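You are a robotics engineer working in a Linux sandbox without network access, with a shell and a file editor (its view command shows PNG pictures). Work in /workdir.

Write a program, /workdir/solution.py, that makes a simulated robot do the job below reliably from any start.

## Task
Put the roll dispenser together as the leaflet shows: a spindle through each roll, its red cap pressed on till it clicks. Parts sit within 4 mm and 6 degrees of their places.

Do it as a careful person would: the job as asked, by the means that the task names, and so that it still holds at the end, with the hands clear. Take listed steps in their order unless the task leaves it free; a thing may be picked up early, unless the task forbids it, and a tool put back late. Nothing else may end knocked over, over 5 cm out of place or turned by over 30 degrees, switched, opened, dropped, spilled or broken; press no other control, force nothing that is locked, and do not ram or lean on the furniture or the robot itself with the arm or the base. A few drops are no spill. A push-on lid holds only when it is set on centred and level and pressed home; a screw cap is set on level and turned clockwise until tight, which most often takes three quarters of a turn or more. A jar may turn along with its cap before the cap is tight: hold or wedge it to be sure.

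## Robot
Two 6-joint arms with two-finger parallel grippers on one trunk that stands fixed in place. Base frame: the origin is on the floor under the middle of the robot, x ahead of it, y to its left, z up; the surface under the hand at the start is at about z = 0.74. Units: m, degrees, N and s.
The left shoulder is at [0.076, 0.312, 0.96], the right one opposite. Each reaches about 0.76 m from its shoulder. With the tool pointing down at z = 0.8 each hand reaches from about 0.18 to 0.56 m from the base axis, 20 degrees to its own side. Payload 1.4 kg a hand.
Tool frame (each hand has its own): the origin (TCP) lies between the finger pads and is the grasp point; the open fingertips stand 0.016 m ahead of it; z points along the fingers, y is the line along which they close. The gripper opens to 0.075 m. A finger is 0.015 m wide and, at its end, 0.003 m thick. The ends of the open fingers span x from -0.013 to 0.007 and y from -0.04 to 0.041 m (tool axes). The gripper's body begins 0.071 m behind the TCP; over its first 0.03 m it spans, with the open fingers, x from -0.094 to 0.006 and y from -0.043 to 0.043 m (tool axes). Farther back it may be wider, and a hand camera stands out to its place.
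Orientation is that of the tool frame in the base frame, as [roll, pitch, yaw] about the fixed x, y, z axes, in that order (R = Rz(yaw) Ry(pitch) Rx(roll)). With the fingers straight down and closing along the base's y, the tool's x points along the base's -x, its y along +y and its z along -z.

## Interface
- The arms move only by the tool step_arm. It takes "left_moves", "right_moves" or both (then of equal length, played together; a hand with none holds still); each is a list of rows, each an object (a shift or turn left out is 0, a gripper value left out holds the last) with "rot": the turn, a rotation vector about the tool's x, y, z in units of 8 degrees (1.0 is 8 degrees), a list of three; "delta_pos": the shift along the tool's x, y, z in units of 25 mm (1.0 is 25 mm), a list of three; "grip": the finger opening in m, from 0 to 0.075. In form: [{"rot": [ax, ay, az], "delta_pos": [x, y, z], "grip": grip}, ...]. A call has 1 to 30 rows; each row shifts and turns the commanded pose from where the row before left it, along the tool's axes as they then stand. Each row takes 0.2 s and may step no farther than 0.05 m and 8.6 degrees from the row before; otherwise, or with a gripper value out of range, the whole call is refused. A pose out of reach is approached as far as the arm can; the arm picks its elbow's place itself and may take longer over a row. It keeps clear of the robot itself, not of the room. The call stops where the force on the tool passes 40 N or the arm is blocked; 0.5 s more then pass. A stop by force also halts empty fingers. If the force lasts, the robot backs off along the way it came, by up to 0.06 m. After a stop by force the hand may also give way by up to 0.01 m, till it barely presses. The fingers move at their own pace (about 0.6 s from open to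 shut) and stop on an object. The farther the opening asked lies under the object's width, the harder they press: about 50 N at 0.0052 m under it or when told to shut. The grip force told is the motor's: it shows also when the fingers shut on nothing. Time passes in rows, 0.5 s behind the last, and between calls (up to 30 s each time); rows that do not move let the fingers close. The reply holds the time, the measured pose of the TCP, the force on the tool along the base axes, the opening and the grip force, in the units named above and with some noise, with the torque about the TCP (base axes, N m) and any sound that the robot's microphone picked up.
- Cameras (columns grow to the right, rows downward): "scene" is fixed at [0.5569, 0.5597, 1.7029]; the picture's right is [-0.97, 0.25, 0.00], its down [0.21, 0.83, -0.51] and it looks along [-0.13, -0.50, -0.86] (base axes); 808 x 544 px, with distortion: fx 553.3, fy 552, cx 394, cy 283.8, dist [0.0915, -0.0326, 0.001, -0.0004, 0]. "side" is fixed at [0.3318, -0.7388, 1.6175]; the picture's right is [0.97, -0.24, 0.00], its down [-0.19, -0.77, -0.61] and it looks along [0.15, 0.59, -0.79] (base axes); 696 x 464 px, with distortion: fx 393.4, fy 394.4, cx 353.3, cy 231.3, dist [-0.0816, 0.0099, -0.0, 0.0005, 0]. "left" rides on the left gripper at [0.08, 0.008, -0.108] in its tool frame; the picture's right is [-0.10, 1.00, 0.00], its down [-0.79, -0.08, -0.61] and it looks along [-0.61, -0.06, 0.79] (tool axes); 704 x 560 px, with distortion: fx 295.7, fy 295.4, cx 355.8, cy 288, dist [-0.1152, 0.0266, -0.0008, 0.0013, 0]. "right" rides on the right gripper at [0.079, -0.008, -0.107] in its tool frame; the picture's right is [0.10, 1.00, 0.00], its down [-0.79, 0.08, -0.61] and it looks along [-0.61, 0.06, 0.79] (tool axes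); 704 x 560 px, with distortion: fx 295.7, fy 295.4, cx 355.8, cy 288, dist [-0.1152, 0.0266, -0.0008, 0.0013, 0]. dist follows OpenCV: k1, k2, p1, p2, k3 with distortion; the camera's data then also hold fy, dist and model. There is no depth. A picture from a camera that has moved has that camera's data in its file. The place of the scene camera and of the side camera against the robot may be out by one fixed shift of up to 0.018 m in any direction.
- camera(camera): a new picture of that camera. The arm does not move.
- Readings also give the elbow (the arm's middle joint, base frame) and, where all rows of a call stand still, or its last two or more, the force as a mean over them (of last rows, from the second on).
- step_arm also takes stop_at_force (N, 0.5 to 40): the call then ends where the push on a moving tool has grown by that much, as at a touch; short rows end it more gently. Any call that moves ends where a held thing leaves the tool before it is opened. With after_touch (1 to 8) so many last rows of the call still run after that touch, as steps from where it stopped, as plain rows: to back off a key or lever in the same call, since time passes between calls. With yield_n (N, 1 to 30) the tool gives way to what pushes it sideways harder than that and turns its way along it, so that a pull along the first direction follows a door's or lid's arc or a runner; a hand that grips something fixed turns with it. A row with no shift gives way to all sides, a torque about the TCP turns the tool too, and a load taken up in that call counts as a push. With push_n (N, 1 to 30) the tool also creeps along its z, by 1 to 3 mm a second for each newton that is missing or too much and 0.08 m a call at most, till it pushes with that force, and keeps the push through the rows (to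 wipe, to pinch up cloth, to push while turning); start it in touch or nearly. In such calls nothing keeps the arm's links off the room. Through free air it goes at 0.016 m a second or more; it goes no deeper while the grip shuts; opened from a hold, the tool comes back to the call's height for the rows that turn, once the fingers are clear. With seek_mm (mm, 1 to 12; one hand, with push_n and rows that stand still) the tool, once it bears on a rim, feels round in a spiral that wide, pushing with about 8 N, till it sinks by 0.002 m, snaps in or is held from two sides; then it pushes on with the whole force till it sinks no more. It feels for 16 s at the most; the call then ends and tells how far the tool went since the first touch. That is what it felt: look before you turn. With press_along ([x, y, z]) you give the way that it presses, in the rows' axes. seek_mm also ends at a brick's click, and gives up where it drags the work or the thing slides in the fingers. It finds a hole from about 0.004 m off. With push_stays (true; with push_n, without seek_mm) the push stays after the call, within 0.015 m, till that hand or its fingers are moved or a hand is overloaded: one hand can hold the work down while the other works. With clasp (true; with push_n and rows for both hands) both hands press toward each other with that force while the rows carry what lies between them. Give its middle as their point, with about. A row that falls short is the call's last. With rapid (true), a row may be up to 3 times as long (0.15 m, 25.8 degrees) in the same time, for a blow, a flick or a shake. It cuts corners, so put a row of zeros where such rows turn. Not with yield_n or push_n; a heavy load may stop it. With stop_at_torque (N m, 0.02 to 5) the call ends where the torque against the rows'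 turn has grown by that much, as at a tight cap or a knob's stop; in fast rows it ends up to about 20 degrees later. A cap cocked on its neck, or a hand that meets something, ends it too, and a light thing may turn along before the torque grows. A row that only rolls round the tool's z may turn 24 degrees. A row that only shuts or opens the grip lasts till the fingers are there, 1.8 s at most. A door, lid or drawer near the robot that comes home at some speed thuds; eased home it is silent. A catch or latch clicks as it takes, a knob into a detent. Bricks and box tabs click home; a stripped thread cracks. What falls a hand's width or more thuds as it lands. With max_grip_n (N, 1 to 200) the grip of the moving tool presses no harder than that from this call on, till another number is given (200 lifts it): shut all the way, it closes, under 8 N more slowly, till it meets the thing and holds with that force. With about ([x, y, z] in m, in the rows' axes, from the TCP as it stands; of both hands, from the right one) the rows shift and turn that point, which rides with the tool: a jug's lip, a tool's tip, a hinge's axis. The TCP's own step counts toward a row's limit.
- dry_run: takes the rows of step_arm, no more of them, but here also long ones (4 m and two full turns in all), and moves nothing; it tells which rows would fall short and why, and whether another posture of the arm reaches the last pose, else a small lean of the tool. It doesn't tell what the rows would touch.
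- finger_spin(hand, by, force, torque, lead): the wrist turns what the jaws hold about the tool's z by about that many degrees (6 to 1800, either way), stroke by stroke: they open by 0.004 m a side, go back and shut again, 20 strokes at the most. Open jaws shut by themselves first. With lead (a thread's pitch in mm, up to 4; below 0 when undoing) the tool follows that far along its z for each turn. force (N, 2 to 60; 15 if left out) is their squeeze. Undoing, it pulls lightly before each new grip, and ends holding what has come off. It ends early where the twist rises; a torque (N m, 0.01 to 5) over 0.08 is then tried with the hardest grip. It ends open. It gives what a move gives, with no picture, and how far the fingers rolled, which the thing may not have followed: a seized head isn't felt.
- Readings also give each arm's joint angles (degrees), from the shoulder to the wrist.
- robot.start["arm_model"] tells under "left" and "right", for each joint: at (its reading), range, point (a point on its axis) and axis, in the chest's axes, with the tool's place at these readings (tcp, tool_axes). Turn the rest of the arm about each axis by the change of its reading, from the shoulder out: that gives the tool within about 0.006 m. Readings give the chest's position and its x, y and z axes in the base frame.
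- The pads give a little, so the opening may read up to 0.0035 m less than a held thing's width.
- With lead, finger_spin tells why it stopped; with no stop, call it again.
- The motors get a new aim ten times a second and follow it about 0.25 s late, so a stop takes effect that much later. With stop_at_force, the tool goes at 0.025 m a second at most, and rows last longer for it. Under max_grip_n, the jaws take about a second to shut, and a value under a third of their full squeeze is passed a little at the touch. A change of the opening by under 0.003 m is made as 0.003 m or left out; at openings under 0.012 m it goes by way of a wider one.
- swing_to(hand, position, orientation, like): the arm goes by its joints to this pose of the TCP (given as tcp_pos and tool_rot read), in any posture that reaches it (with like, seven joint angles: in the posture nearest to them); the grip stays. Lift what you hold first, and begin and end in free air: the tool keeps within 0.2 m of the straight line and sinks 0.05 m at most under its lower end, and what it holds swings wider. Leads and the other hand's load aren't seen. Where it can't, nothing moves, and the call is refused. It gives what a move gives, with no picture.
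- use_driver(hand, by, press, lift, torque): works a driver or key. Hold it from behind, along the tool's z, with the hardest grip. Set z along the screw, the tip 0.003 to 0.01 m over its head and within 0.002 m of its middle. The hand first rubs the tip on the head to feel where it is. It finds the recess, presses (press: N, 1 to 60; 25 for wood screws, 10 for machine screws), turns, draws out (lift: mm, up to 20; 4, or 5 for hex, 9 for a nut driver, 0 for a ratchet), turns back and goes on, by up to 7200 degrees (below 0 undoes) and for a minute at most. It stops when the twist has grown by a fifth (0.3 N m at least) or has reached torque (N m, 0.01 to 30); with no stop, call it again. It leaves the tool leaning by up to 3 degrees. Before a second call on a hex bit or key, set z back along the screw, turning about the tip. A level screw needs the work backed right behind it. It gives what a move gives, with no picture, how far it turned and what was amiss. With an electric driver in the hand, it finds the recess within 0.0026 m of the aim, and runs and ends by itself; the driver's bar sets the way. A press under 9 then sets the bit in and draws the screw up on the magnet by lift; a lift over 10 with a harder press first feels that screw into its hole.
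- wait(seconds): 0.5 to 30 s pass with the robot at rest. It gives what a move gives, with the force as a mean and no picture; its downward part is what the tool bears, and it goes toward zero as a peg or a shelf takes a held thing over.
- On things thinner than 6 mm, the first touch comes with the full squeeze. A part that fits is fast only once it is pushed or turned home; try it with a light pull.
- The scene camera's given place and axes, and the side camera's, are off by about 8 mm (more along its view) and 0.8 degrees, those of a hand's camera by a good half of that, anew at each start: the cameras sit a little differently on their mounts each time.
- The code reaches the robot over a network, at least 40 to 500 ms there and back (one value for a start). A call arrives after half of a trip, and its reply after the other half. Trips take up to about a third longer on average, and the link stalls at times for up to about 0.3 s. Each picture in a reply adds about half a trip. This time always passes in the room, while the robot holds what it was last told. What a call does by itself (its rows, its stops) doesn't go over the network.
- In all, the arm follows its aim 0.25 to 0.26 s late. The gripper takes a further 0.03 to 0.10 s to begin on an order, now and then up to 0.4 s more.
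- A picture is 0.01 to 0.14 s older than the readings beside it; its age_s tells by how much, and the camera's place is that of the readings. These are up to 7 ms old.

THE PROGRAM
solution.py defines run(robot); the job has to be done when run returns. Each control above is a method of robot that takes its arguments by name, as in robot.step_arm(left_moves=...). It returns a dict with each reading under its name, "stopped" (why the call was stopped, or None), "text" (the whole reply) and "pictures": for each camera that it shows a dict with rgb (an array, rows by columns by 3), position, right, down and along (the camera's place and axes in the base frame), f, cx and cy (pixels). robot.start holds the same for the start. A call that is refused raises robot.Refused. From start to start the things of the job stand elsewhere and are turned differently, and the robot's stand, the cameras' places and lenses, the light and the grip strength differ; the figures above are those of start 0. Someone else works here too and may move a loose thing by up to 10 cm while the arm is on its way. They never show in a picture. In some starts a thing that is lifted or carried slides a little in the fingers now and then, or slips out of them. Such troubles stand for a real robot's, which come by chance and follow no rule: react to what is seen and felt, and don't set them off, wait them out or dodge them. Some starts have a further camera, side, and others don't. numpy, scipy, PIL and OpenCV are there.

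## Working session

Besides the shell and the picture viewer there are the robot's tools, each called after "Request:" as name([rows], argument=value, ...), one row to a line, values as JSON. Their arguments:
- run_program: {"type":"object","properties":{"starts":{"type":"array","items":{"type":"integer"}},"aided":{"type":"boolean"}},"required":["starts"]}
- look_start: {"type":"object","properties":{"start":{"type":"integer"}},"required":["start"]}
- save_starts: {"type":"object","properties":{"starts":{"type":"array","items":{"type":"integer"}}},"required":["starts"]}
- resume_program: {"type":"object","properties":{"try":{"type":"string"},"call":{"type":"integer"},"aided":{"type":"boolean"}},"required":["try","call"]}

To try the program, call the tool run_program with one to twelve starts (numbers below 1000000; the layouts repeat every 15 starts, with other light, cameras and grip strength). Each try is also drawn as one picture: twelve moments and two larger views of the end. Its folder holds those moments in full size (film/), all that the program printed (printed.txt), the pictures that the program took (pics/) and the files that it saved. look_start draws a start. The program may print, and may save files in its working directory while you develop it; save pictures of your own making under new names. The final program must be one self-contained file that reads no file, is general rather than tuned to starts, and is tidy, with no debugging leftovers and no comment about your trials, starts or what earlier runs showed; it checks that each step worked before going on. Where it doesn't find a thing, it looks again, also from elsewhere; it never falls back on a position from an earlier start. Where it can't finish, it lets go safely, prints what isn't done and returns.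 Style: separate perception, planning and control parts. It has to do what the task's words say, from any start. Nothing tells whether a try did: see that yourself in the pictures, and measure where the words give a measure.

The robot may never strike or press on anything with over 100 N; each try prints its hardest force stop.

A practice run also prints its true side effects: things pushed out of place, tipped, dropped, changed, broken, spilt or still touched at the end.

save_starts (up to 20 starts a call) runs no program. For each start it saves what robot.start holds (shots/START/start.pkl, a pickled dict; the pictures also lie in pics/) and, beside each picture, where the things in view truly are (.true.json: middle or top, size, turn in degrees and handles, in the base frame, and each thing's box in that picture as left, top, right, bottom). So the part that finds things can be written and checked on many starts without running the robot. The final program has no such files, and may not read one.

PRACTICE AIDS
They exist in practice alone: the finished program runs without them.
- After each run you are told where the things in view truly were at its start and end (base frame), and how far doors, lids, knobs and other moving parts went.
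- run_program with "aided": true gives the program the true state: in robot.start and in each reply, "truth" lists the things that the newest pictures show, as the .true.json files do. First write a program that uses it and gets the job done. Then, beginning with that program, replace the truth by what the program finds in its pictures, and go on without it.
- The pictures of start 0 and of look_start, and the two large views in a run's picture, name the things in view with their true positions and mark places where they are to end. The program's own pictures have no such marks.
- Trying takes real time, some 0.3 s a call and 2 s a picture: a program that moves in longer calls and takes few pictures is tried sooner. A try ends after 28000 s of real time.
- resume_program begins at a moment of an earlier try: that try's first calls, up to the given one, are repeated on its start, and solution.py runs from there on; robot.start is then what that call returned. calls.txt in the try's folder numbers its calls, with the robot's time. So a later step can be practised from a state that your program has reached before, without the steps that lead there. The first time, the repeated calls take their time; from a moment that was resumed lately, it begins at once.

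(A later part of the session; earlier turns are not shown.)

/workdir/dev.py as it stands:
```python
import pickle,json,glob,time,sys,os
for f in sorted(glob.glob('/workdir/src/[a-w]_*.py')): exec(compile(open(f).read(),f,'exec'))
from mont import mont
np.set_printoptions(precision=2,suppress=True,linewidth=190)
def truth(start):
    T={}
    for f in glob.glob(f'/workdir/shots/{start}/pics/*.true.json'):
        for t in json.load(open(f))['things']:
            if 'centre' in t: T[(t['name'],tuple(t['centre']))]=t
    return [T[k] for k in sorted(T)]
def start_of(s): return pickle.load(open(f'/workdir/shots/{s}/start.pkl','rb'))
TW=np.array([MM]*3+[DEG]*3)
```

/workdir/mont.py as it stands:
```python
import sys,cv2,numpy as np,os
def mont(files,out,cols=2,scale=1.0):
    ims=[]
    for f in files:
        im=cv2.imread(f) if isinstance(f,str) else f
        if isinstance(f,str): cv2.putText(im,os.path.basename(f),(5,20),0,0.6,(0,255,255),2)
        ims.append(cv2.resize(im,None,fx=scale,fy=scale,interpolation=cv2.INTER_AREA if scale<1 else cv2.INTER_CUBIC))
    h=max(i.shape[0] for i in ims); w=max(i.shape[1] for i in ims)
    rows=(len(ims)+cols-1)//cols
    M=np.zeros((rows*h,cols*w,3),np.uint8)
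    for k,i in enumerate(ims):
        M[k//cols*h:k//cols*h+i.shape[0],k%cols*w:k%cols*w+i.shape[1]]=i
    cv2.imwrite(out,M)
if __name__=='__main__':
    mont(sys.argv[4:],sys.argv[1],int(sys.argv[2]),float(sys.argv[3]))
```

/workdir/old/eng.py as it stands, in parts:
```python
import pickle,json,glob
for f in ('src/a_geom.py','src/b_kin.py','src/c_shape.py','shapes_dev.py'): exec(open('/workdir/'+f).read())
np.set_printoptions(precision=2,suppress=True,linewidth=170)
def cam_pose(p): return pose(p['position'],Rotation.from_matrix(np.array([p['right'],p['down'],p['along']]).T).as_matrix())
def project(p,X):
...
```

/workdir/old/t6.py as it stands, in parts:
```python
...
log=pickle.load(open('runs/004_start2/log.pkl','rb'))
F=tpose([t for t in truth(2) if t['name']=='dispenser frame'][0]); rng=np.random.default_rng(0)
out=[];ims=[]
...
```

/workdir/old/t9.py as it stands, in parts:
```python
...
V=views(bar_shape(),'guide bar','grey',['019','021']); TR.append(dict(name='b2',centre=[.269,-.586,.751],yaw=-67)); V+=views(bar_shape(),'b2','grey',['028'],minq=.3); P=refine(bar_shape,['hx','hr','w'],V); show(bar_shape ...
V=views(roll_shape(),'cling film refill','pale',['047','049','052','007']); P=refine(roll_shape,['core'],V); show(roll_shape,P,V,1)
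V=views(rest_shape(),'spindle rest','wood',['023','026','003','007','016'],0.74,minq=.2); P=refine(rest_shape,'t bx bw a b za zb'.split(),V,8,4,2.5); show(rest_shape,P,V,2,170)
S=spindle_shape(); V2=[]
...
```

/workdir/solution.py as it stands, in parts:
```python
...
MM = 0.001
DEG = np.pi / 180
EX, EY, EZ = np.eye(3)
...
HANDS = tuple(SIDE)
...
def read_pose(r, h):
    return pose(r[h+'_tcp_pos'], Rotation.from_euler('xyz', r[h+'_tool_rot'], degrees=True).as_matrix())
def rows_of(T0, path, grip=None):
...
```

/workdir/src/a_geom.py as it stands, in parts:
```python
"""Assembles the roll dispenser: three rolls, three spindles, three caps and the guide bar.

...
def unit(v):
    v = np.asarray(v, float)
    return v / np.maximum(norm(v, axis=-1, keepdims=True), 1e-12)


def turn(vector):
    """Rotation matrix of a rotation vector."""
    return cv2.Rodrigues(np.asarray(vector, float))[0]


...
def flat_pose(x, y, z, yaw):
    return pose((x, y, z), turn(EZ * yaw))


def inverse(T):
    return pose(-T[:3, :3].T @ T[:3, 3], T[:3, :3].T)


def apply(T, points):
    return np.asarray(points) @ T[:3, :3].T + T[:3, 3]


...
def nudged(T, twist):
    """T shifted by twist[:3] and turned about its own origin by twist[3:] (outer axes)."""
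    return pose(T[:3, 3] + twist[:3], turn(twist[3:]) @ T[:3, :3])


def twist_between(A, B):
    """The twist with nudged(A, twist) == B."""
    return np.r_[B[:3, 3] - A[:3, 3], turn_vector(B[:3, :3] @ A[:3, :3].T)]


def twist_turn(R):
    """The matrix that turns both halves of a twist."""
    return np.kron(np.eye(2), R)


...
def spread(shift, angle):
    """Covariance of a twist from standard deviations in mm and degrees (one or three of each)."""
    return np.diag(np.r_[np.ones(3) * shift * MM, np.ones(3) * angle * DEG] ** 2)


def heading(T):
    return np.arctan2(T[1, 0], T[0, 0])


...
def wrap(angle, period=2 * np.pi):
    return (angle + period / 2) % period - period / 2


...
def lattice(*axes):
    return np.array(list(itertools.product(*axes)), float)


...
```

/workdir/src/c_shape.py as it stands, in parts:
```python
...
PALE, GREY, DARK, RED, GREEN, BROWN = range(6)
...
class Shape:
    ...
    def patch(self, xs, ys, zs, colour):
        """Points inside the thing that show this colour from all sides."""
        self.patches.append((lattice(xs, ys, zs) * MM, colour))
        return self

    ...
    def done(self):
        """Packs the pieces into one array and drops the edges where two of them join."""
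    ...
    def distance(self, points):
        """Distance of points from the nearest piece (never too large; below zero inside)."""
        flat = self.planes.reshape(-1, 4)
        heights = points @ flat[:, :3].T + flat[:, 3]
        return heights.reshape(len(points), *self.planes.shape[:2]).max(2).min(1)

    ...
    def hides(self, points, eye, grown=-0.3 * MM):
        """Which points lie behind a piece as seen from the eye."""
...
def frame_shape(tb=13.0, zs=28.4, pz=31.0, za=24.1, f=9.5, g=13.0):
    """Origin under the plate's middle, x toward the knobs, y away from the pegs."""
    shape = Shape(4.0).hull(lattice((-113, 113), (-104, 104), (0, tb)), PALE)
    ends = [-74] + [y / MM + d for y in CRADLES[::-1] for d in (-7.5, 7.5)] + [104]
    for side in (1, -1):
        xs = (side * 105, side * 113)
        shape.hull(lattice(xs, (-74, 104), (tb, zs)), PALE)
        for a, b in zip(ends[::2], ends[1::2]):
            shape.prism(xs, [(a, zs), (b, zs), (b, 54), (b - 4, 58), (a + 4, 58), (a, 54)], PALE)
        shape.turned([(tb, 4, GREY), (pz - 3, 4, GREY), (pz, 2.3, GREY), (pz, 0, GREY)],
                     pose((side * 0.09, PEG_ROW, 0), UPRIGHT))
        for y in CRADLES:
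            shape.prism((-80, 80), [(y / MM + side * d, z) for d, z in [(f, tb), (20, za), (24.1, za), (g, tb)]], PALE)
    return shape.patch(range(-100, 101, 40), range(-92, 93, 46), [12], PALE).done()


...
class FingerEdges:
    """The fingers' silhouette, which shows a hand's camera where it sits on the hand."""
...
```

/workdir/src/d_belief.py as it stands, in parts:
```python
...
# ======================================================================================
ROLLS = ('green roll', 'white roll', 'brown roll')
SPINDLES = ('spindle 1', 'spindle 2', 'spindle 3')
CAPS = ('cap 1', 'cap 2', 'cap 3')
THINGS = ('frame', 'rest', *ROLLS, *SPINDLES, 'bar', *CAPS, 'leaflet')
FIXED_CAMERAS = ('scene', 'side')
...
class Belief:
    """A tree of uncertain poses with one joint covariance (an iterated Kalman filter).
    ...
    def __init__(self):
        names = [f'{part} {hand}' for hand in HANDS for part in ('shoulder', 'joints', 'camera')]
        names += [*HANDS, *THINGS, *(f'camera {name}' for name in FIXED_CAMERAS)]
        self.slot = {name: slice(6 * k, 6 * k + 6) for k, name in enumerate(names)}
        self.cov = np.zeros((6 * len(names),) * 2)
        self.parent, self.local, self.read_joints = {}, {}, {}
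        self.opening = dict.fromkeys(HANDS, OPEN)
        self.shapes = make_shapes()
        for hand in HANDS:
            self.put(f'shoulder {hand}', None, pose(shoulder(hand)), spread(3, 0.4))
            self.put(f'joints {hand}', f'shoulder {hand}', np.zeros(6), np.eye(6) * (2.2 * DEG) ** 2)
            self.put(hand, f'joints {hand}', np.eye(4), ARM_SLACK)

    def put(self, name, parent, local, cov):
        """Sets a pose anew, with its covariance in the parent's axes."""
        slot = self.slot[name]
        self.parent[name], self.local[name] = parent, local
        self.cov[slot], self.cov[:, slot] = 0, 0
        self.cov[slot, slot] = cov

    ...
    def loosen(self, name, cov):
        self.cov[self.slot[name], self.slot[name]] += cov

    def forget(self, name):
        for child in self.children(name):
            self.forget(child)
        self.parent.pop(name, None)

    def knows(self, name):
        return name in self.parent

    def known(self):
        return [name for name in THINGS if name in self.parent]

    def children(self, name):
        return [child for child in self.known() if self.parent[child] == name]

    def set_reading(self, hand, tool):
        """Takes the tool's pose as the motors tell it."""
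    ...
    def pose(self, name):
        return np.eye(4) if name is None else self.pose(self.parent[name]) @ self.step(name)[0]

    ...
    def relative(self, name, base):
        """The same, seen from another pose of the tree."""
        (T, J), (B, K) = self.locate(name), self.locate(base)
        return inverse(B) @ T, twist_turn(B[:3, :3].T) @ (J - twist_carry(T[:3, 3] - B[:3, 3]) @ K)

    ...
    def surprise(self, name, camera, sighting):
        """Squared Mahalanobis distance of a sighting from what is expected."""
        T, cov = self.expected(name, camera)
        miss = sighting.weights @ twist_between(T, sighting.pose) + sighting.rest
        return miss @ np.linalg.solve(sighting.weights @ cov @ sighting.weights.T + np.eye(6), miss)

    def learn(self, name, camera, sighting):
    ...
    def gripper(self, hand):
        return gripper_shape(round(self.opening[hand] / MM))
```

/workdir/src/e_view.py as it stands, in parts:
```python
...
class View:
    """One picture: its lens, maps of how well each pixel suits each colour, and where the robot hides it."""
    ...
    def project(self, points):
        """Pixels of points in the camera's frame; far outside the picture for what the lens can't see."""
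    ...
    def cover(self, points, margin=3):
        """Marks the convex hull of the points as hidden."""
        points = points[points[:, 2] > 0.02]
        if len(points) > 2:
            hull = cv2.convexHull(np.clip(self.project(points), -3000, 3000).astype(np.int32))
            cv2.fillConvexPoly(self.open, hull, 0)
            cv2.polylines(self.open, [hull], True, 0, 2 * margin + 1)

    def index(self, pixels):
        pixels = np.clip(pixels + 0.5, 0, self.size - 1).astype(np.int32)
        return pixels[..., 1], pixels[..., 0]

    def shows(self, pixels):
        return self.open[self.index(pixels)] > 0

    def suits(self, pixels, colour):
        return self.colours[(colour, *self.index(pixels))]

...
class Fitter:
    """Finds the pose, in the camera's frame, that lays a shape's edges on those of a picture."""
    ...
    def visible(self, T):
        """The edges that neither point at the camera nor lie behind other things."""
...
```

View /workdir/v/a.png

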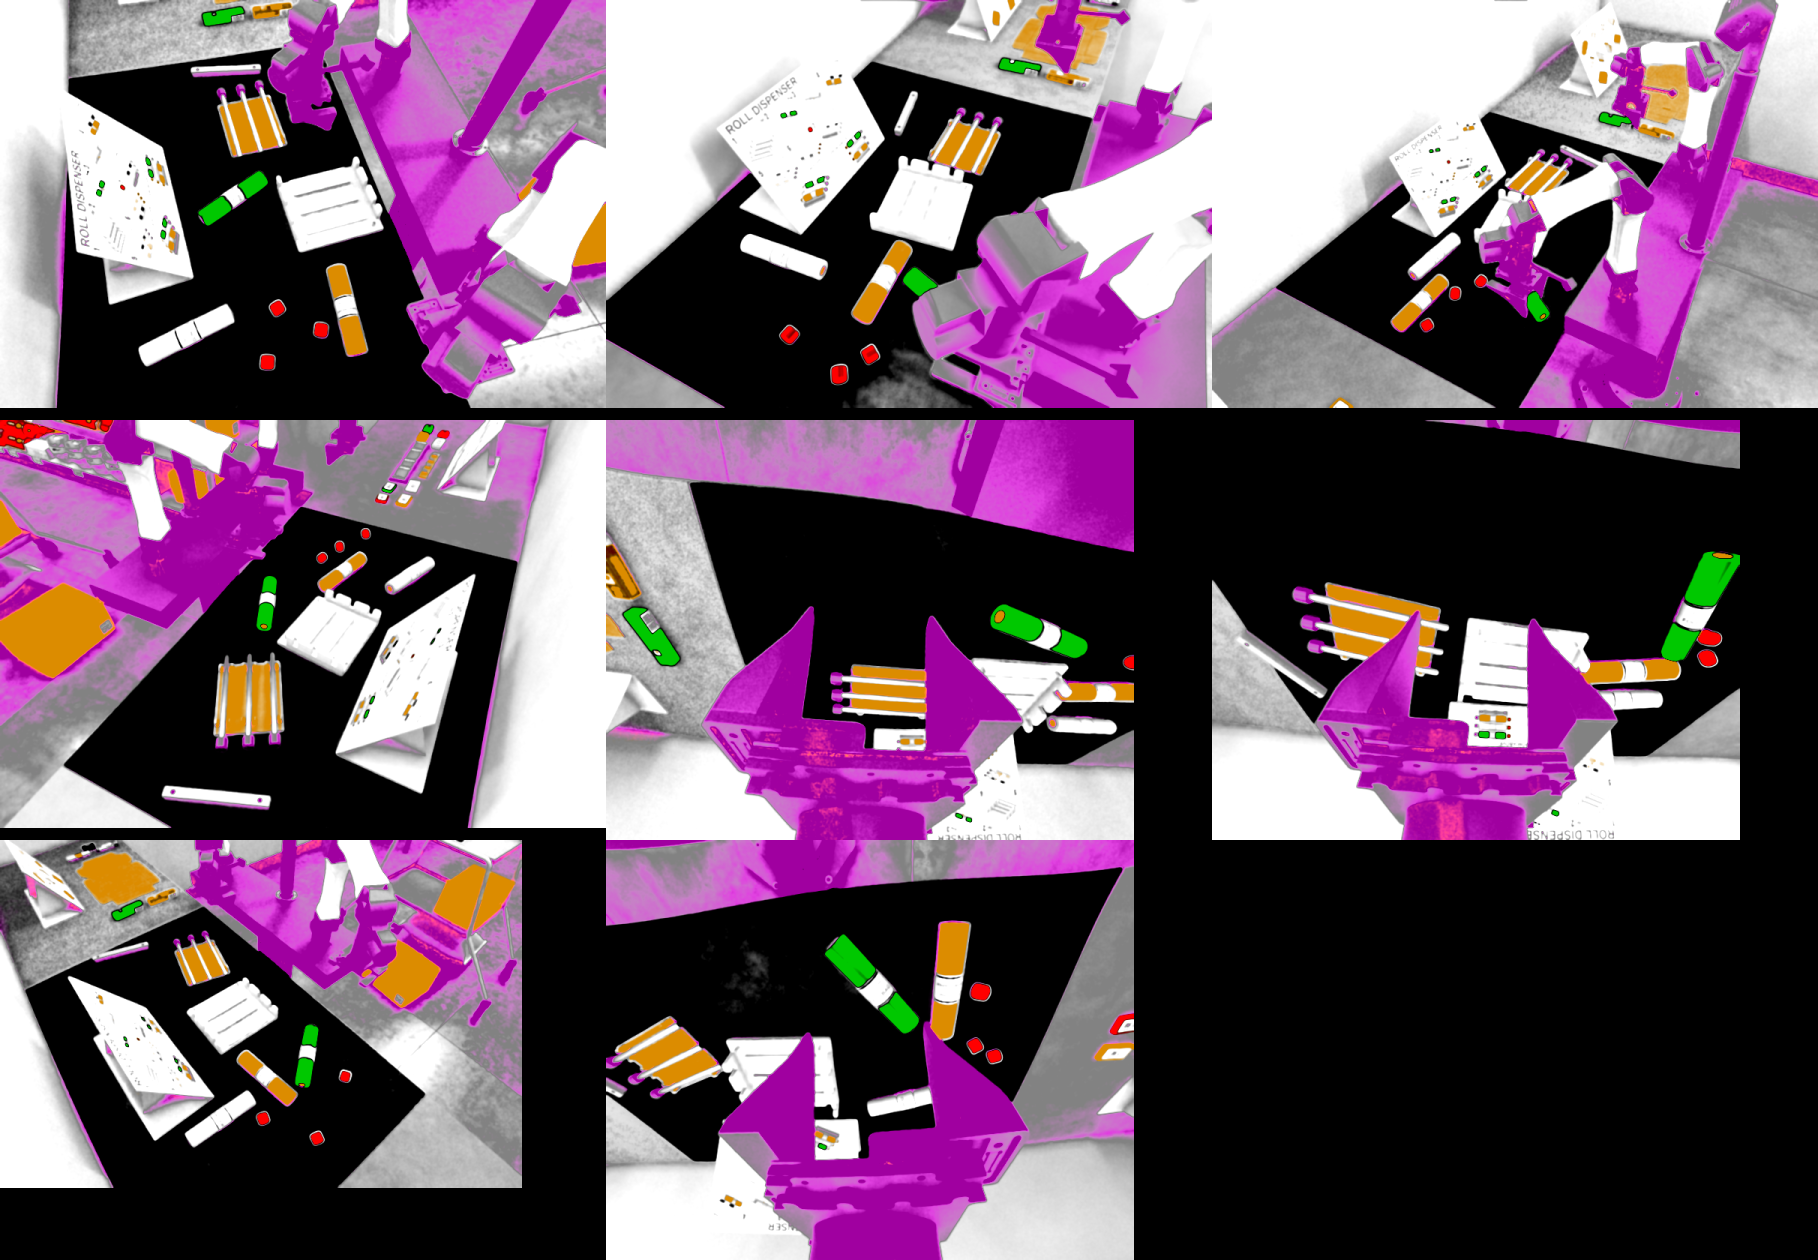

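```bash
cd /workdir; python3 - <<'E'
import re
s=open('src/c_shape.py').read()
s=s.replace("return shape.patch(range(-100, 101, 40), range(-92, 93, 46), [12], PALE).done()","return shape.patch((-107, 0, 107), range(-60, 101, 32), [12], PALE).patch(range(-99, 100, 33), [-95], [12], PALE).done()")
open('src/c_shape.py','w').write(s)
s=open('src/d_belief.py').read()
s=s.replace('''    def forget(self, name):
        for child in self.children(name):
            self.forget(child)
        self.parent.pop(name, None)

    def knows(self, name):
        return name in self.parent

    def known(self):
        return [name for name in THINGS if name in self.parent]
''','''    def forget(self, name):
        """What hangs on a forgotten thing is known again once that is found."""
        self.parent.pop(name, None)

    def knows(self, name):
        return name is None or name in self.parent and self.knows(self.parent[name])

    def known(self):
        return [name for name in THINGS if self.knows(name)]
''')
s=s.replace("THINGS = ('frame', 'rest', *ROLLS, *SPINDLES, 'bar', *CAPS, 'leaflet')","THINGS = ('frame', 'rest', *ROLLS, *SPINDLES, 'leaflet', 'bar', *CAPS)")
open('src/d_belief.py','w').write(s)
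E
cat > src/f_eyes.py <<'E'
# ======================================================================================
# Perception: finding and following the things
# ======================================================================================
def stances(name):
    """The ways a thing can lie on the table, as its pose over the origin, the usual one first."""
    if name in SPINDLES:
        return [pose((0, 0, TABLE + 0.021)), pose((0, 0, TABLE + 0.010), turn(EY * -1.8 * DEG))]
    height = 0.022 if name in ROLLS else 0.0137 if name in CAPS else 0.011 if name == 'bar' else 0.0
    return [pose((0, 0, TABLE + height))]


def lying(shift, yaw):
    """Covariance of a thing on the table whose place (mm) and turn (degrees) are uncertain."""
    return spread((shift, shift, 0.4), (0.15, 0.15, yaw))


class Sweep:
    """Searches the whole table, as one picture shows it, for a shape's colours."""
    STEP = 0.004
    XS, YS = np.arange(-0.15, 1.15, STEP), np.arange(-1.25, 1.25, STEP)
    GRID = np.stack(np.meshgrid(XS, YS, [0.0], indexing='ij'), -1).reshape(-1, 3)
    SPOTS = np.flatnonzero((GRID[:, 0] > 0.14) & (GRID[:, 0] < 0.86) & (np.abs(GRID[:, 1]) < 0.95))

    def __init__(self, view, camera):
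        self.view, self.to_camera, self.pixels = view, inverse(camera), {}

    def layer(self, height, colour):
        """A plan of the colour at this height: 0.5 where it shows, -0.5 where not, 0 where hidden."""
        height = round(height / 0.006) * 0.006
        if height not in self.pixels:
            self.pixels[height] = self.view.index(self.view.project(apply(self.to_camera, self.GRID + EZ * height)))
        return ((self.view.colours[colour] - 0.5) * self.view.open)[self.pixels[height]]

    def offsets(self, points, yaw):
        cells = np.round(points @ turn(EZ * yaw).T / self.STEP).astype(int)
        return cells[:, 0] * len(self.YS) + cells[:, 1]

    def candidates(self, shape, stance, count, half_turn):
        patches = [(apply(stance, points), colour) for points, colour in shape.patches]
        layers = [self.layer(points[:, 2].mean(), colour) for points, colour in patches]
        corners = apply(stance, np.vstack(shape.corners))
        low, high, main = corners.min(0) - 0.007, corners.max(0) + 0.007, patches[0][1]
        shares = lattice(*[np.linspace(0, 1, 7)] * 2, [0])
        ring = low + shares[(shares[:, :2] % 1 == 0).any(1)] * (high - low)
        around = np.minimum(self.layer(TABLE, main), self.layer(min(high[2] - 0.007, TABLE + 0.05), main))
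        size = (high - low)[:2]
        stride = 2 if size.min() > 0.05 else 1
        spots = self.SPOTS[(self.SPOTS % len(self.YS) % stride == 0) & (self.SPOTS // len(self.YS) % stride == 0)]
        period = np.pi if half_turn else 2 * np.pi
        found = []
        for yaw in np.arange(0, period, np.clip(0.6 * size.min() / size.max(), 4 * DEG, 10 * DEG)):
            offsets = [self.offsets(points, yaw) for points, _ in patches]
            left = spots
            for pair in offsets[0][[[1, -2], [2, -1]]]:
                left = left[layers[0][left + pair[0]] + layers[0][left + pair[1]] > 0.2]
            inside = np.mean([layer[left[:, None] + o].mean(1) for layer, o in zip(layers, offsets)], 0)
            score = inside - around[left[:, None] + self.offsets(ring, yaw)].mean(1)
            found += [(score[k], left[k], yaw) for k in np.argsort(-score)[:30] if score[k] > 0.5]
        chosen = []
        for score, spot, yaw in sorted(found, reverse=True):
            if len(chosen) < count and all(norm(self.GRID[spot] - p) > 0.03 or abs(wrap(yaw - a, period)) > 50 * DEG
                                           for p, a in chosen):
                chosen.append((self.GRID[spot], yaw))
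        return [flat_pose(*p, yaw) @ stance for p, yaw in chosen]


class Eyes:
    """Brings each new picture into the belief."""

    def __init__(self, belief):
        self.belief = belief
        self.given_mount, self.table_tone, self.calibrated = {}, {}, set()

    def see(self, name, picture, tool=None):
        """Follows the known things, searches for the others, and returns those that it saw."""
        belief, camera = self.belief, f'camera {name}'
        axes = np.c_[picture['right'], picture['down'], picture['along']]
        given = pose(picture['position'], Rotation.from_matrix(axes).as_matrix())
        if name not in HANDS:
            if not belief.knows(camera):
                belief.put(camera, None, given, spread(10, 0.8))
        elif name in self.given_mount:
            belief.set_reading(name, given @ inverse(self.given_mount[name]))
        else:
            self.given_mount[name] = inverse(tool) @ given
            belief.put(camera, name, self.given_mount[name], spread(4.5, 0.4))
        view = View(picture, self.table_tone.get(name))
        self.table_tone[name] = view.table_tone
        if name in HANDS and name not in self.calibrated and not belief.children(name):
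            self.calibrate(name, view)
        self.cover_robot(view, camera)
        seen = set()
        for may_have_moved in (False, True):
            for thing in belief.known():
                if thing not in seen and belief.knows(thing) and self.follow(thing, view, camera, may_have_moved):
                    seen.add(thing)
        sweep = Sweep(view, belief.pose(camera))
        for thing in THINGS:
            if thing not in belief.parent and self.search(thing, sweep, camera):
                seen.add(thing)
        return seen

    def calibrate(self, hand, view):
        belief, camera = self.belief, f'camera {hand}'
        sighting = Fitter(view, FingerEdges(belief.opening[hand])).fit(*belief.expected(hand, camera), spread(0.3, 0.3))
        if sighting and sighting.matched > 0.7:
            belief.learn(hand, camera, sighting)
            self.calibrated.add(hand)

    def cover_robot(self, view, camera):
        belief = self.belief
        to_camera = inverse(belief.pose(camera))
        for hand in HANDS:
            own = camera == f'camera {hand}'
            for corners in belief.gripper(hand).corners[:-1 if own else None]:
                points = np.vstack([corners, (corners[:, None] + corners).reshape(-1, 3) / 2])
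                view.cover(apply(to_camera @ belief.pose(hand), points))
            if not own:
                centres, radii = belief.balls(hand)
                balls = apply(to_camera, centres[:, None] + radii[:, None, None] * unit(lattice(*[(-1, 0, 1)] * 3)))
                for pair in zip(balls, balls[1:]):
                    view.cover(np.vstack(pair))

    def fitter(self, thing, view, camera):
        belief = self.belief
        to_camera = inverse(belief.pose(camera))
        others = [(belief.shapes[name], to_camera @ belief.pose(name)) for name in belief.known() if name != thing]
        return Fitter(view, belief.shapes[thing], others)

    def follow(self, thing, view, camera, may_have_moved):
        belief = self.belief
        expected, cov = belief.expected(thing, camera)
        shape = belief.shapes[thing]
        probes = view.project(apply(expected, np.vstack([points for points, _ in shape.patches])))
        if not view.shows(probes).any() and belief.parent[thing] not in HANDS:
            return False
        play = np.zeros((6, 6))
        if may_have_moved:
            play = lying(8, 5) if belief.parent[thing] is None else spread(2.5, 1.5)
            axes = twist_turn((inverse(belief.pose(camera)) @ belief.pose(belief.parent[thing]))[:3, :3])
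            cov = cov + axes @ play @ axes.T
        fitter = self.fitter(thing, view, camera)
        sighting = fitter.fit(expected, cov)
        self.note(thing, camera, may_have_moved, sighting)
        if not self.believable(sighting, strict=may_have_moved or np.sqrt(np.trace(cov[:3, :3])) > 0.01):
            if may_have_moved and self.is_gone(thing, fitter, *belief.expected(thing, camera)):
                belief.forget(thing)
            return False
        belief.loosen(thing, play)
        if belief.surprise(thing, camera, sighting) > 22:
            belief.loosen(thing, -play)
            return False
        belief.learn(thing, camera, sighting)
        return True

    def note(self, *args):
        pass

    @staticmethod
    def believable(sighting, strict):
        return (sighting is not None and sighting.coloured > 0.6 and sighting.matched > (0.6 if strict else 0.45)
                and sighting.count >= (30 if strict else 15))

    def is_gone(self, thing, fitter, expected, cov):
        """Whether its place lies in plain view and doesn't show its colour."""
        view = fitter.view
        if np.sqrt(np.trace(cov[:3, :3])) > 0.02 or self.belief.parent[thing] is not None:
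            return False
        points, colour = fitter.shape.patches[0]
        points = apply(expected, points)
        plain = view.shows(view.project(points))
        for shape, other in fitter.others:
            plain &= ~shape.hides(apply(inverse(other), points), inverse(other)[:3, 3], 3 * MM)
        return plain.mean() > 0.4 and view.suits(view.project(points[plain]), colour).mean() < 0.6

    def search(self, thing, sweep, camera):
        belief, view, shape = self.belief, sweep.view, self.belief.shapes[thing]
        to_camera = inverse(belief.pose(camera))
        fitter, found = self.fitter(thing, view, camera), []
        for stance in stances(thing):
            for T in sweep.candidates(shape, stance, 8, half_turn=thing in (*ROLLS, 'bar', 'rest')):
                if self.is_taken(T, shape) or found and norm(T[:3, 3] - found[0][1][:3, 3]) > 0.06:
                    continue
                belief.put(thing, None, T, lying(8, 12 if thing in CAPS else 5))
                sighting = fitter.fit(*self.around(thing, camera))
                self.note(thing, camera, 'search', sighting)
                if self.believable(sighting, strict=True):
                    found.append((sighting, T))
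        belief.forget(thing)
        if found:
            sighting, T = max(found, key=lambda entry: entry[0].evidence)
            seen = belief.pose(camera) @ sighting.pose
            belief.put(thing, None, nudged(T, twist_between(T, seen) * (1, 1, 0, 0, 0, 1)), lying(60, 30))
            belief.learn(thing, camera, sighting)
        return bool(found)

    def around(self, thing, camera):
        """The pose to fit a candidate from: its place in the picture is known, its tilt and distance less so."""
        belief = self.belief
        expected, cov = belief.expected(thing, camera)
        ray = unit(expected[:3, 3])
        across = np.c_[np.eye(3) - np.outer(ray, ray), np.zeros((3, 3))]
        cov = cov - cov @ across.T @ np.linalg.solve(across @ cov @ across.T + np.eye(3) * 0.008 ** 2, across @ cov)
        return expected, cov

    def is_taken(self, T, shape):
        belief = self.belief
        points = apply(T, shape.patches[0][0])
        return any((belief.shapes[name].distance(apply(inverse(belief.pose(name)), points)) < 0.004).mean() > 0.4
                   for name in belief.known() if name != 'rest')


E
cat >> dev.py <<'E'
KIND={'dispenser frame':['frame'],'spindle rest':['rest'],'food bag refill':['green roll'],'cling film refill':['white roll'],'baking paper refill':['brown roll'],'guide bar':['bar'],'spindle':list(SPINDLES),'end cap':list(CAPS)}
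def read_pose(r,h): return pose(r[h+'_tcp_pos'],Rotation.from_euler('xyz',r[h+'_tool_rot'],degrees=True).as_matrix())
def compare(B,TR):
    out=[]
    for n in THINGS:
        if not B.knows(n): out.append(n+':-'); continue
        T=B.pose(n); c=[t for t in TR if n in KIND.get(t['name'],[])]
        if not c: out.append('%s:(%.3f %.3f %.0f)'%(n,T[0,3],T[1,3],heading(T)/DEG)); continue
        t=min(c,key=lambda t:norm(t['centre'][:2]-T[:2,3])); yaw=t['yaw']-(90 if n in SPINDLES+CAPS else 0)
        out.append('%s:%d/%d'%(n.replace('spindle ','s').replace(' roll','').replace('ap ',''),norm(t['centre'][:2]-T[:2,3])/MM,wrap(heading(T)/DEG-yaw,180 if n in ROLLS+('bar','rest') else 360)))
    return ' '.join(out)
def drawn(B,E,name,p,z=1,things=None,gain=1):
    v=View(p,E.table_tone.get(name)); cam='camera '+name; E.cover_robot(v,cam); im=np.clip(p['rgb'][:,:,::-1]*float(gain),0,255).astype(np.uint8); e=cv2.morphologyEx(v.open,cv2.MORPH_GRADIENT,np.ones((2,2),np.uint8))>0; im[e]=(0,200,200)
    im=cv2.resize(im,None,fx=z,fy=z,interpolation=cv2.INTER_CUBIC)
    for n in things or B.known():
        F=E.fitter(n,v,cam); T=B.relative(n,cam)[0]; ed=F.visible(T); u=v.project(apply(T,ed.point))
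        for a,b in zip(u[v.shows(u)],ed.outward.any(1)[v.shows(u)]): cv2.circle(im,tuple(((a+.5)*z*16-8).astype(int).tolist()),10,(255,0,255) if b else (0,0,255),-1,shift=4)
    return im
def fresh(st,verbose=False):
    B=Belief(); E=Eyes(B)
    if verbose: E.note=lambda t,c,m,s: print('   ',t,c,m,None if s is None else '%d m%.2f c%.2f e%.0f'%s[3:7], '' if s is None or not B.knows(t) else 'surp %.1f'%B.surprise(t,c,s))
    for h in HANDS: B.set_reading(h,read_pose(st,h)); B.opening[h]=st[h+'_width']
    return B,E
E
cat > t1.py <<'E'
exec(open('dev.py').read())
ims=[]
for s in map(int,sys.argv[2:]):
    st=start_of(s); B,E=fresh(st,sys.argv[1]=='v')
    for c in ('scene','side','right','left'):
        t=time.time(); seen=E.see(c,st['pictures'][c],read_pose(st,c) if c in HANDS else None); print(s,c,'%.1fs'%(time.time()-t),len(seen),compare(B,truth(s)))
    for c in ('scene','right','left'): ims.append(drawn(B,E,c,st['pictures'][c]))
    print([B.local['joints '+h]/DEG for h in HANDS],E.calibrated)
mont(ims,'v/a.png',3,.8)
E
python3 t1.py v 2
```

```text
    frame camera scene search 1033 m0.38 c0.90 e-40 surp 0.7
    frame camera scene search 1048 m0.36 c0.85 e-69 surp 1.9
    frame camera scene search 1124 m0.34 c0.67 e-101 surp 2.1
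    frame camera scene search 1090 m0.28 c0.78 e-226 surp 4.3
    frame camera scene search 981 m0.25 c0.73 e-222 surp 1.1
    rest camera scene search 200 m0.80 c0.87 e134 surp 2.4
    rest camera scene search 202 m0.49 c0.48 e33 surp 2.1
    green roll camera scene search 318 m0.92 c0.80 e280 surp 2.3
    white roll camera scene search 287 m0.97 c0.81 e270 surp 1.4
    brown roll camera scene search 306 m0.42 c0.60 e1 surp 2.2
    brown roll camera scene search 316 m0.35 c0.56 e-17 surp 1.1
    brown roll camera scene search 326 m0.88 c0.93 e258 surp 2.0
    spindle 1 camera scene search 282 m0.74 c0.97 e163 surp 1.4
    spindle 1 camera scene search 249 m0.74 c0.96 e145 surp 1.8
    spindle 2 camera scene search 260 m0.58 c0.84 e82 surp 1.2
    spindle 2 camera scene search 283 m0.76 c0.97 e171 surp 1.4
    spindle 2 camera scene search 252 m0.78 c0.97 e159 surp 1.4
    spindle 3 camera scene search 260 m0.57 c0.84 e79 surp 1.2
    spindle 3 camera scene search 276 m0.36 c0.79 e-16 surp 5.8
    spindle 3 camera scene search 284 m0.84 c0.98 e210 surp 1.2
    spindle 3 camera scene search 252 m0.89 c0.97 e206 surp 2.5Traceback (most recent call last):
  File "/workdir/t1.py", line 6, in <module>
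    t=time.time(); seen=E.see(c,st['pictures'][c],read_pose(st,c) if c in HANDS else None); print(s,c,'%.1fs'%(time.time()-t),len(seen),compare(B,truth(s)))
                        ~~~~~^^^^^^^^^^^^^^^^^^^^^^^^^^^^^^^^^^^^^^^^^^^^^^^^^^^^^^^^^^^^^
  File "/workdir/src/f_eyes.py", line 99, in see
    if thing not in belief.parent and self.search(thing, sweep, camera):
                                      ~~~~~~~~~~~^^^^^^^^^^^^^^^^^^^^^^
  File "/workdir/src/f_eyes.py", line 181, in search
    for T in sweep.candidates(shape, stance, 8, half_turn=thing in (*ROLLS, 'bar', 'rest')):
             ~~~~~~~~~~~~~~~~^^^^^^^^^^^^^^^^^^^^^^^^^^^^^^^^^^^^^^^^^^^^^^^^^^^^^^^^^^^^^^
  File "/workdir/src/f_eyes.py", line 57, in candidates
    score = inside - around[left[:, None] + self.offsets(ring, yaw)].mean(1)
                     ~~~~~~^^^^^^^^^^^^^^^^^^^^^^^^^^^^^^^^^^^^^^^^^
IndexError: index 203833 is out of bounds for axis 0 with size 203125
```

View /workdir/v/a.png

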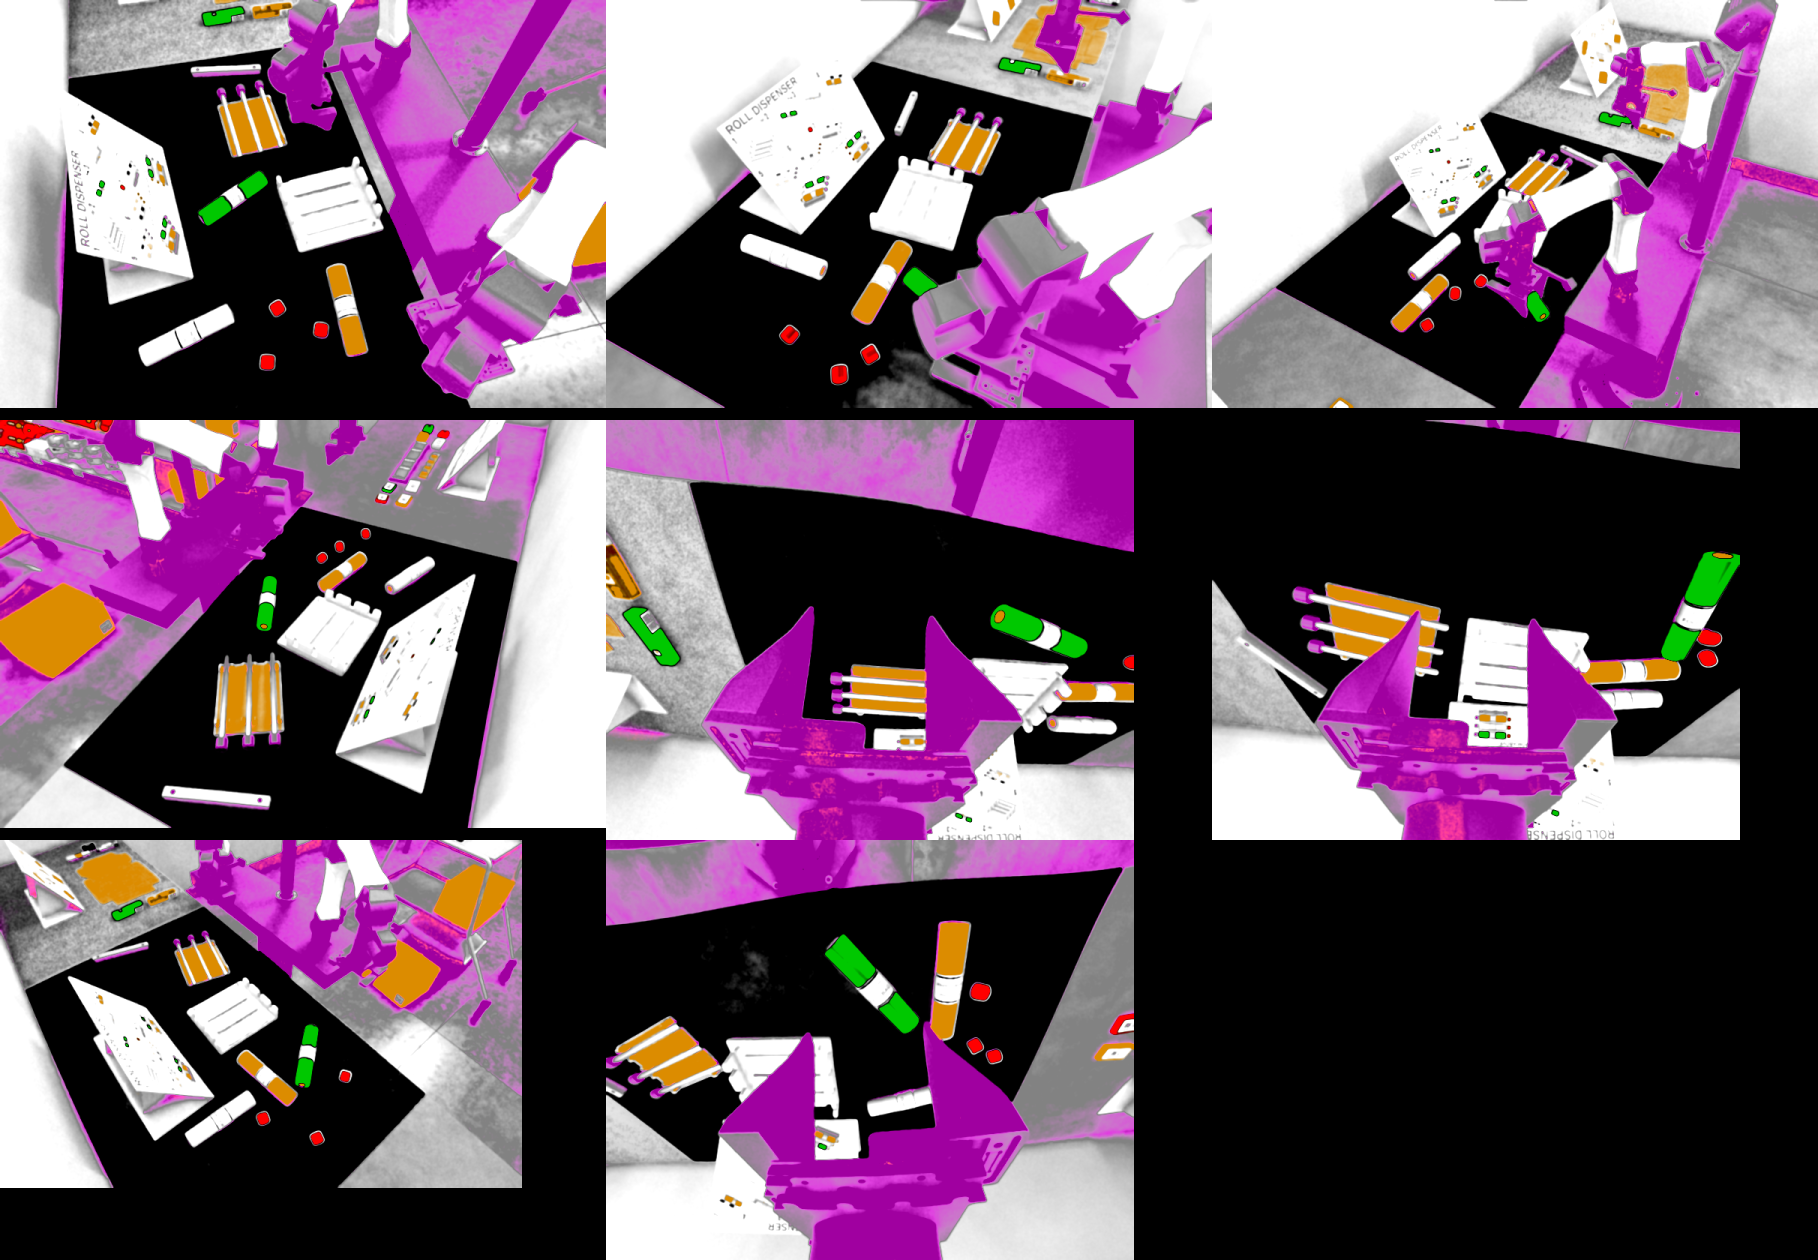

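```bash
cd /workdir; python3 - <<'E'
s=open('src/f_eyes.py').read()
s=s.replace("XS, YS = np.arange(-0.15, 1.15, STEP), np.arange(-1.25, 1.25, STEP)","XS, YS = np.arange(0.0, 1.05, STEP), np.arange(-1.1, 1.1, STEP)")
s=s.replace("def candidates(self, shape, stance, count, half_turn):","def candidates(self, shape, stance, period, count=5):")
s=s.replace("        period = np.pi if half_turn else 2 * np.pi\n","")
s=s.replace("""                left = left[layers[0][left + pair[0]] + layers[0][left + pair[1]] > 0.2]
            inside = np.mean([layer[left[:, None] + o].mean(1) for layer, o in zip(layers, offsets)], 0)
            score = inside - around[left[:, None] + self.offsets(ring, yaw)].mean(1)
""","""                left = left[self.mean(layers[0], left, pair) > 0.1]
            inside = np.mean([self.mean(layer, left, o) for layer, o in zip(layers, offsets)], 0)
            score = inside - self.mean(around, left, self.offsets(ring, yaw))
""")
s=s.replace("""    def candidates(self""","""    @staticmethod
    def mean(layer, spots, offsets):
        return layer.take(spots + offsets[:, None], mode='clip').mean(0)

    def candidates(self""")
s=s.replace("""            if len(chosen) < count and all(norm(self.GRID[spot] - p) > 0.03 or abs(wrap(yaw - a, period)) > 50 * DEG
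                                           for p, a in chosen):""","""            if len(chosen) < count and all(norm(self.GRID[spot] - p) > max(0.025, 0.4 * size.min()) for p, _ in chosen):""")
s=s.replace("""        for stance in stances(thing):
            for T in sweep.candidates(shape, stance, 8, half_turn=thing in (*ROLLS, 'bar', 'rest')):
                if self.is_taken(T, shape) or found and norm(T[:3, 3] - found[0][1][:3, 3]) > 0.06:
                    continue
                belief.put(thing, None, T, lying(8, 12 if thing in CAPS else 5))
                sighting = fitter.fit(*self.around(thing, camera))
                self.note(thing, camera, 'search', sighting)
                if self.believable(sighting, strict=True):
                    found.append((sighting, T))
""","""        period = 2 * np.pi if thing in (*SPINDLES, 'leaflet') else np.pi
        quarters = 4 if thing in ('frame', *CAPS) else 1
        for place in (T for stance in stances(thing) for T in sweep.candidates(shape, stance, period)):
            for quarter in range(0 if self.is_taken(place, shape) else quarters):
                T = nudged(place, np.r_[0, 0, 0, EZ * quarter * np.pi / 2])
                belief.put(thing, None, T, lying(8, 20 if thing in CAPS else 5))
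                sighting = fitter.fit(*self.around(thing, camera))
                self.note(thing, camera, 'search', sighting)
                if self.believable(sighting, strict=True):
                    found.append((sighting, T))
            if found:
                break
""").replace("        to_camera = inverse(belief.pose(camera))\n        fitter, found","        fitter, found")
open('src/f_eyes.py','w').write(s)
E
python3 t1.py v 2
```

```text
    frame camera scene search 1033 m0.39 c0.90 e-38 surp 1.0
    frame camera scene search 828 m0.31 c0.76 e-126 surp 1.4
    frame camera scene search 1029 m0.79 c0.95 e623 surp 0.8
    frame camera scene search 892 m0.28 c0.82 e-204 surp 2.7
    rest camera scene search 173 m0.95 c0.89 e159 surp 2.0
    green roll camera scene search 318 m0.92 c0.80 e280 surp 3.7
    white roll camera scene search 287 m0.97 c0.81 e270 surp 1.8
    brown roll camera scene search 272 m0.40 c0.65 e-0 surp 1.8
    brown roll camera scene search 319 m0.88 c0.93 e254 surp 2.4
    spindle 1 camera scene search 282 m0.82 c0.97 e200 surp 3.2
    spindle 2 camera scene search 260 m0.59 c0.86 e86 surp 2.0
    spindle 2 camera scene search 274 m0.33 c0.79 e-21 surp 7.3
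    spindle 2 camera scene search 264 m0.34 c0.98 e-14 surp 5.9
    spindle 2 camera scene search 268 m0.78 c0.97 e173 surp 1.4
    spindle 3 camera scene search 260 m0.59 c0.86 e85 surp 1.9
    spindle 3 camera scene search 275 m0.34 c0.76 e-19 surp 7.0
    spindle 3 camera scene search 262 m0.40 c0.90 e5 surp 5.7
    spindle 3 camera scene search 103 m0.85 c0.89 e78 surp 0.5
    leaflet camera scene search 270 m0.49 c0.85 e46 surp 0.8
    bar camera scene search 233 m0.40 c0.72 e5 surp 2.5
    bar camera scene search 233 m0.99 c0.97 e229 surp 2.6
    cap 1 camera scene search 72 m0.57 c1.00 e22 surp 1.6
    cap 1 camera scene search 87 m0.80 c1.00 e60 surp 1.3
    cap 1 camera scene search 42 m0.50 c1.00 e8 surp 2.3
    cap 1 camera scene search 109 m0.71 c1.00 e57 surp 4.0
    cap 2 camera scene search 109 m0.71 c1.00 e57 surp 3.7
    cap 2 camera scene search 74 m0.43 c0.91 e7 surp 1.7
    cap 2 camera scene search 87 m0.79 c1.00 e58 surp 1.0
    cap 2 camera scene search 102 m0.55 c0.99 e28 surp 1.8
    cap 3 camera scene search 103 m0.71 c1.00 e55 surp 4.2
    cap 3 camera scene search 88 m0.50 c0.67 e17 surp 2.9
    cap 3 camera scene search 74 m0.68 c1.00 e36 surp 3.4
    cap 3 camera scene search 111 m0.50 c0.80 e23 surp 1.2
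2 scene 7.1s 12 frame:22/0 rest:23/0 green:18/0 white:18/0 brown:19/0 s1:22/0 s2:23/0 s3:34/0 leaflet:- bar:25/0 c1:17/0 c2:18/0 c3:17/-179
    frame camera side False 147 m0.31 c0.58 e-27 surp 2.8
    rest camera side False 40 m0.85 c0.62 e29 surp 1.5
    green roll camera side False 168 m0.94 c0.78 e152 surp 1.9
    white roll camera side False 261 m0.83 c0.61 e188 surp 1.5
    spindle 2 camera side False 34 m0.68 c1.00 e16 surp 17.8
    spindle 3 camera side False None 
    bar camera side False 85 m0.81 c1.00 e59 surp 5.1
    cap 1 camera side False 74 m0.76 c0.99 e45 surp 9.0
    cap 2 camera side False 84 m0.93 c1.00 e74 surp 3.7
    cap 3 camera side False 102 m0.88 c0.92 e83 surp 2.5
    frame camera side True 108 m0.68 c0.89 e39 surp 368.1
    spindle 3 camera side True None 
    leaflet camera side search 239 m0.51 c0.81 e38 surp 2.4
    leaflet camera side search 270 m0.41 c0.89 e-3 surp 1.0
    leaflet camera side search 72 m0.61 c0.85 e21 surp 6.1
2 side 1.6s 10 frame:21/10 rest:21/0 green:13/0 white:14/0 brown:14/0 s1:19/0 s2:18/0 s3:30/0 leaflet:(0.618 0.186 -18) bar:22/0 c1:12/-1 c2:13/0 c3:11/179
    frame camera right False 541 m0.40 c0.82 e-26 surp 3.0
    rest camera right False 144 m0.92 c0.93 e126 surp 3.7
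    green roll camera right False 280 m0.93 c0.70 e249 surp 1.8
    white roll camera right False 26 m0.65 c0.37 e12 surp 2.7
    brown roll camera right False 213 m0.83 c0.63 e153 surp 1.7
    spindle 1 camera right False 216 m0.75 c0.95 e131 surp 1.5
    spindle 2 camera right False 203 m0.78 c0.87 e129 surp 8.7
    spindle 3 camera right False 109 m0.47 c0.06 e13 surp 11.9
    leaflet camera right False 74 m0.12 c0.45 e-31 surp 6.5
    bar camera right False 223 m1.00 c1.00 e222 surp 12.2
    cap 1 camera right False 59 m0.98 c1.00 e55 surp 1.3
    cap 2 camera right False 99 m0.96 c0.96 e90 surp 1.3
    frame camera right True 520 m0.77 c0.89 e306 surp 343.8
    white roll camera right True 37 m0.57 c0.82 e8 surp 2451.1
    spindle 3 camera right True 23 m1.00 c0.88 e23 surp 51.1
    leaflet camera right True 71 m0.17 c0.46 e-25 surp 29.5
2 right 2.0s 9 frame:9/0 rest:12/0 green:6/0 white:8/0 brown:8/0 s1:9/0 s2:10/0 s3:21/0 leaflet:(0.624 0.190 -18) bar:12/0 c1:6/-1 c2:6/0 c3:6/179
    frame camera left False 748 m0.68 c0.86 e348 surp 5.5
    rest camera left False 100 m0.89 c0.93 e82 surp 2.4
    green roll camera left False 190 m0.92 c0.82 e164 surp 10.1
    white roll camera left False None 
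    spindle 1 camera left False 82 m0.82 c1.00 e58 surp 7.6
    spindle 2 camera left False 61 m0.59 c1.00 e21 surp 5.8
    spindle 3 camera left False 44 m0.70 c0.00 e23 surp 9.4
    bar camera left False 68 m0.94 c0.90 e61 surp 12.6
    cap 1 camera left False 101 m0.86 c1.00 e79 surp 3.1
    cap 2 camera left False 55 m0.51 c1.00 e12 surp 1.7
    cap 3 camera left False 71 m0.99 c1.00 e69 surp 12.4
    white roll camera left True None 
    spindle 3 camera left True 58 m0.74 c0.89 e32 surp 179.8
2 left 1.3s 10 frame:11/0 rest:14/0 green:8/0 white:9/0 brown:10/0 s1:10/0 s2:11/0 s3:23/0 leaflet:(0.624 0.189 -18) bar:14/0 c1:7/0 c2:8/0 c3:7/178
[array([-3.38, -0.23,  0.22,  2.2 ,  2.92, -1.38]), array([-0.78, -1.19,  1.04,  0.82, -1.28,  0.69])] {'left', 'right'}
```

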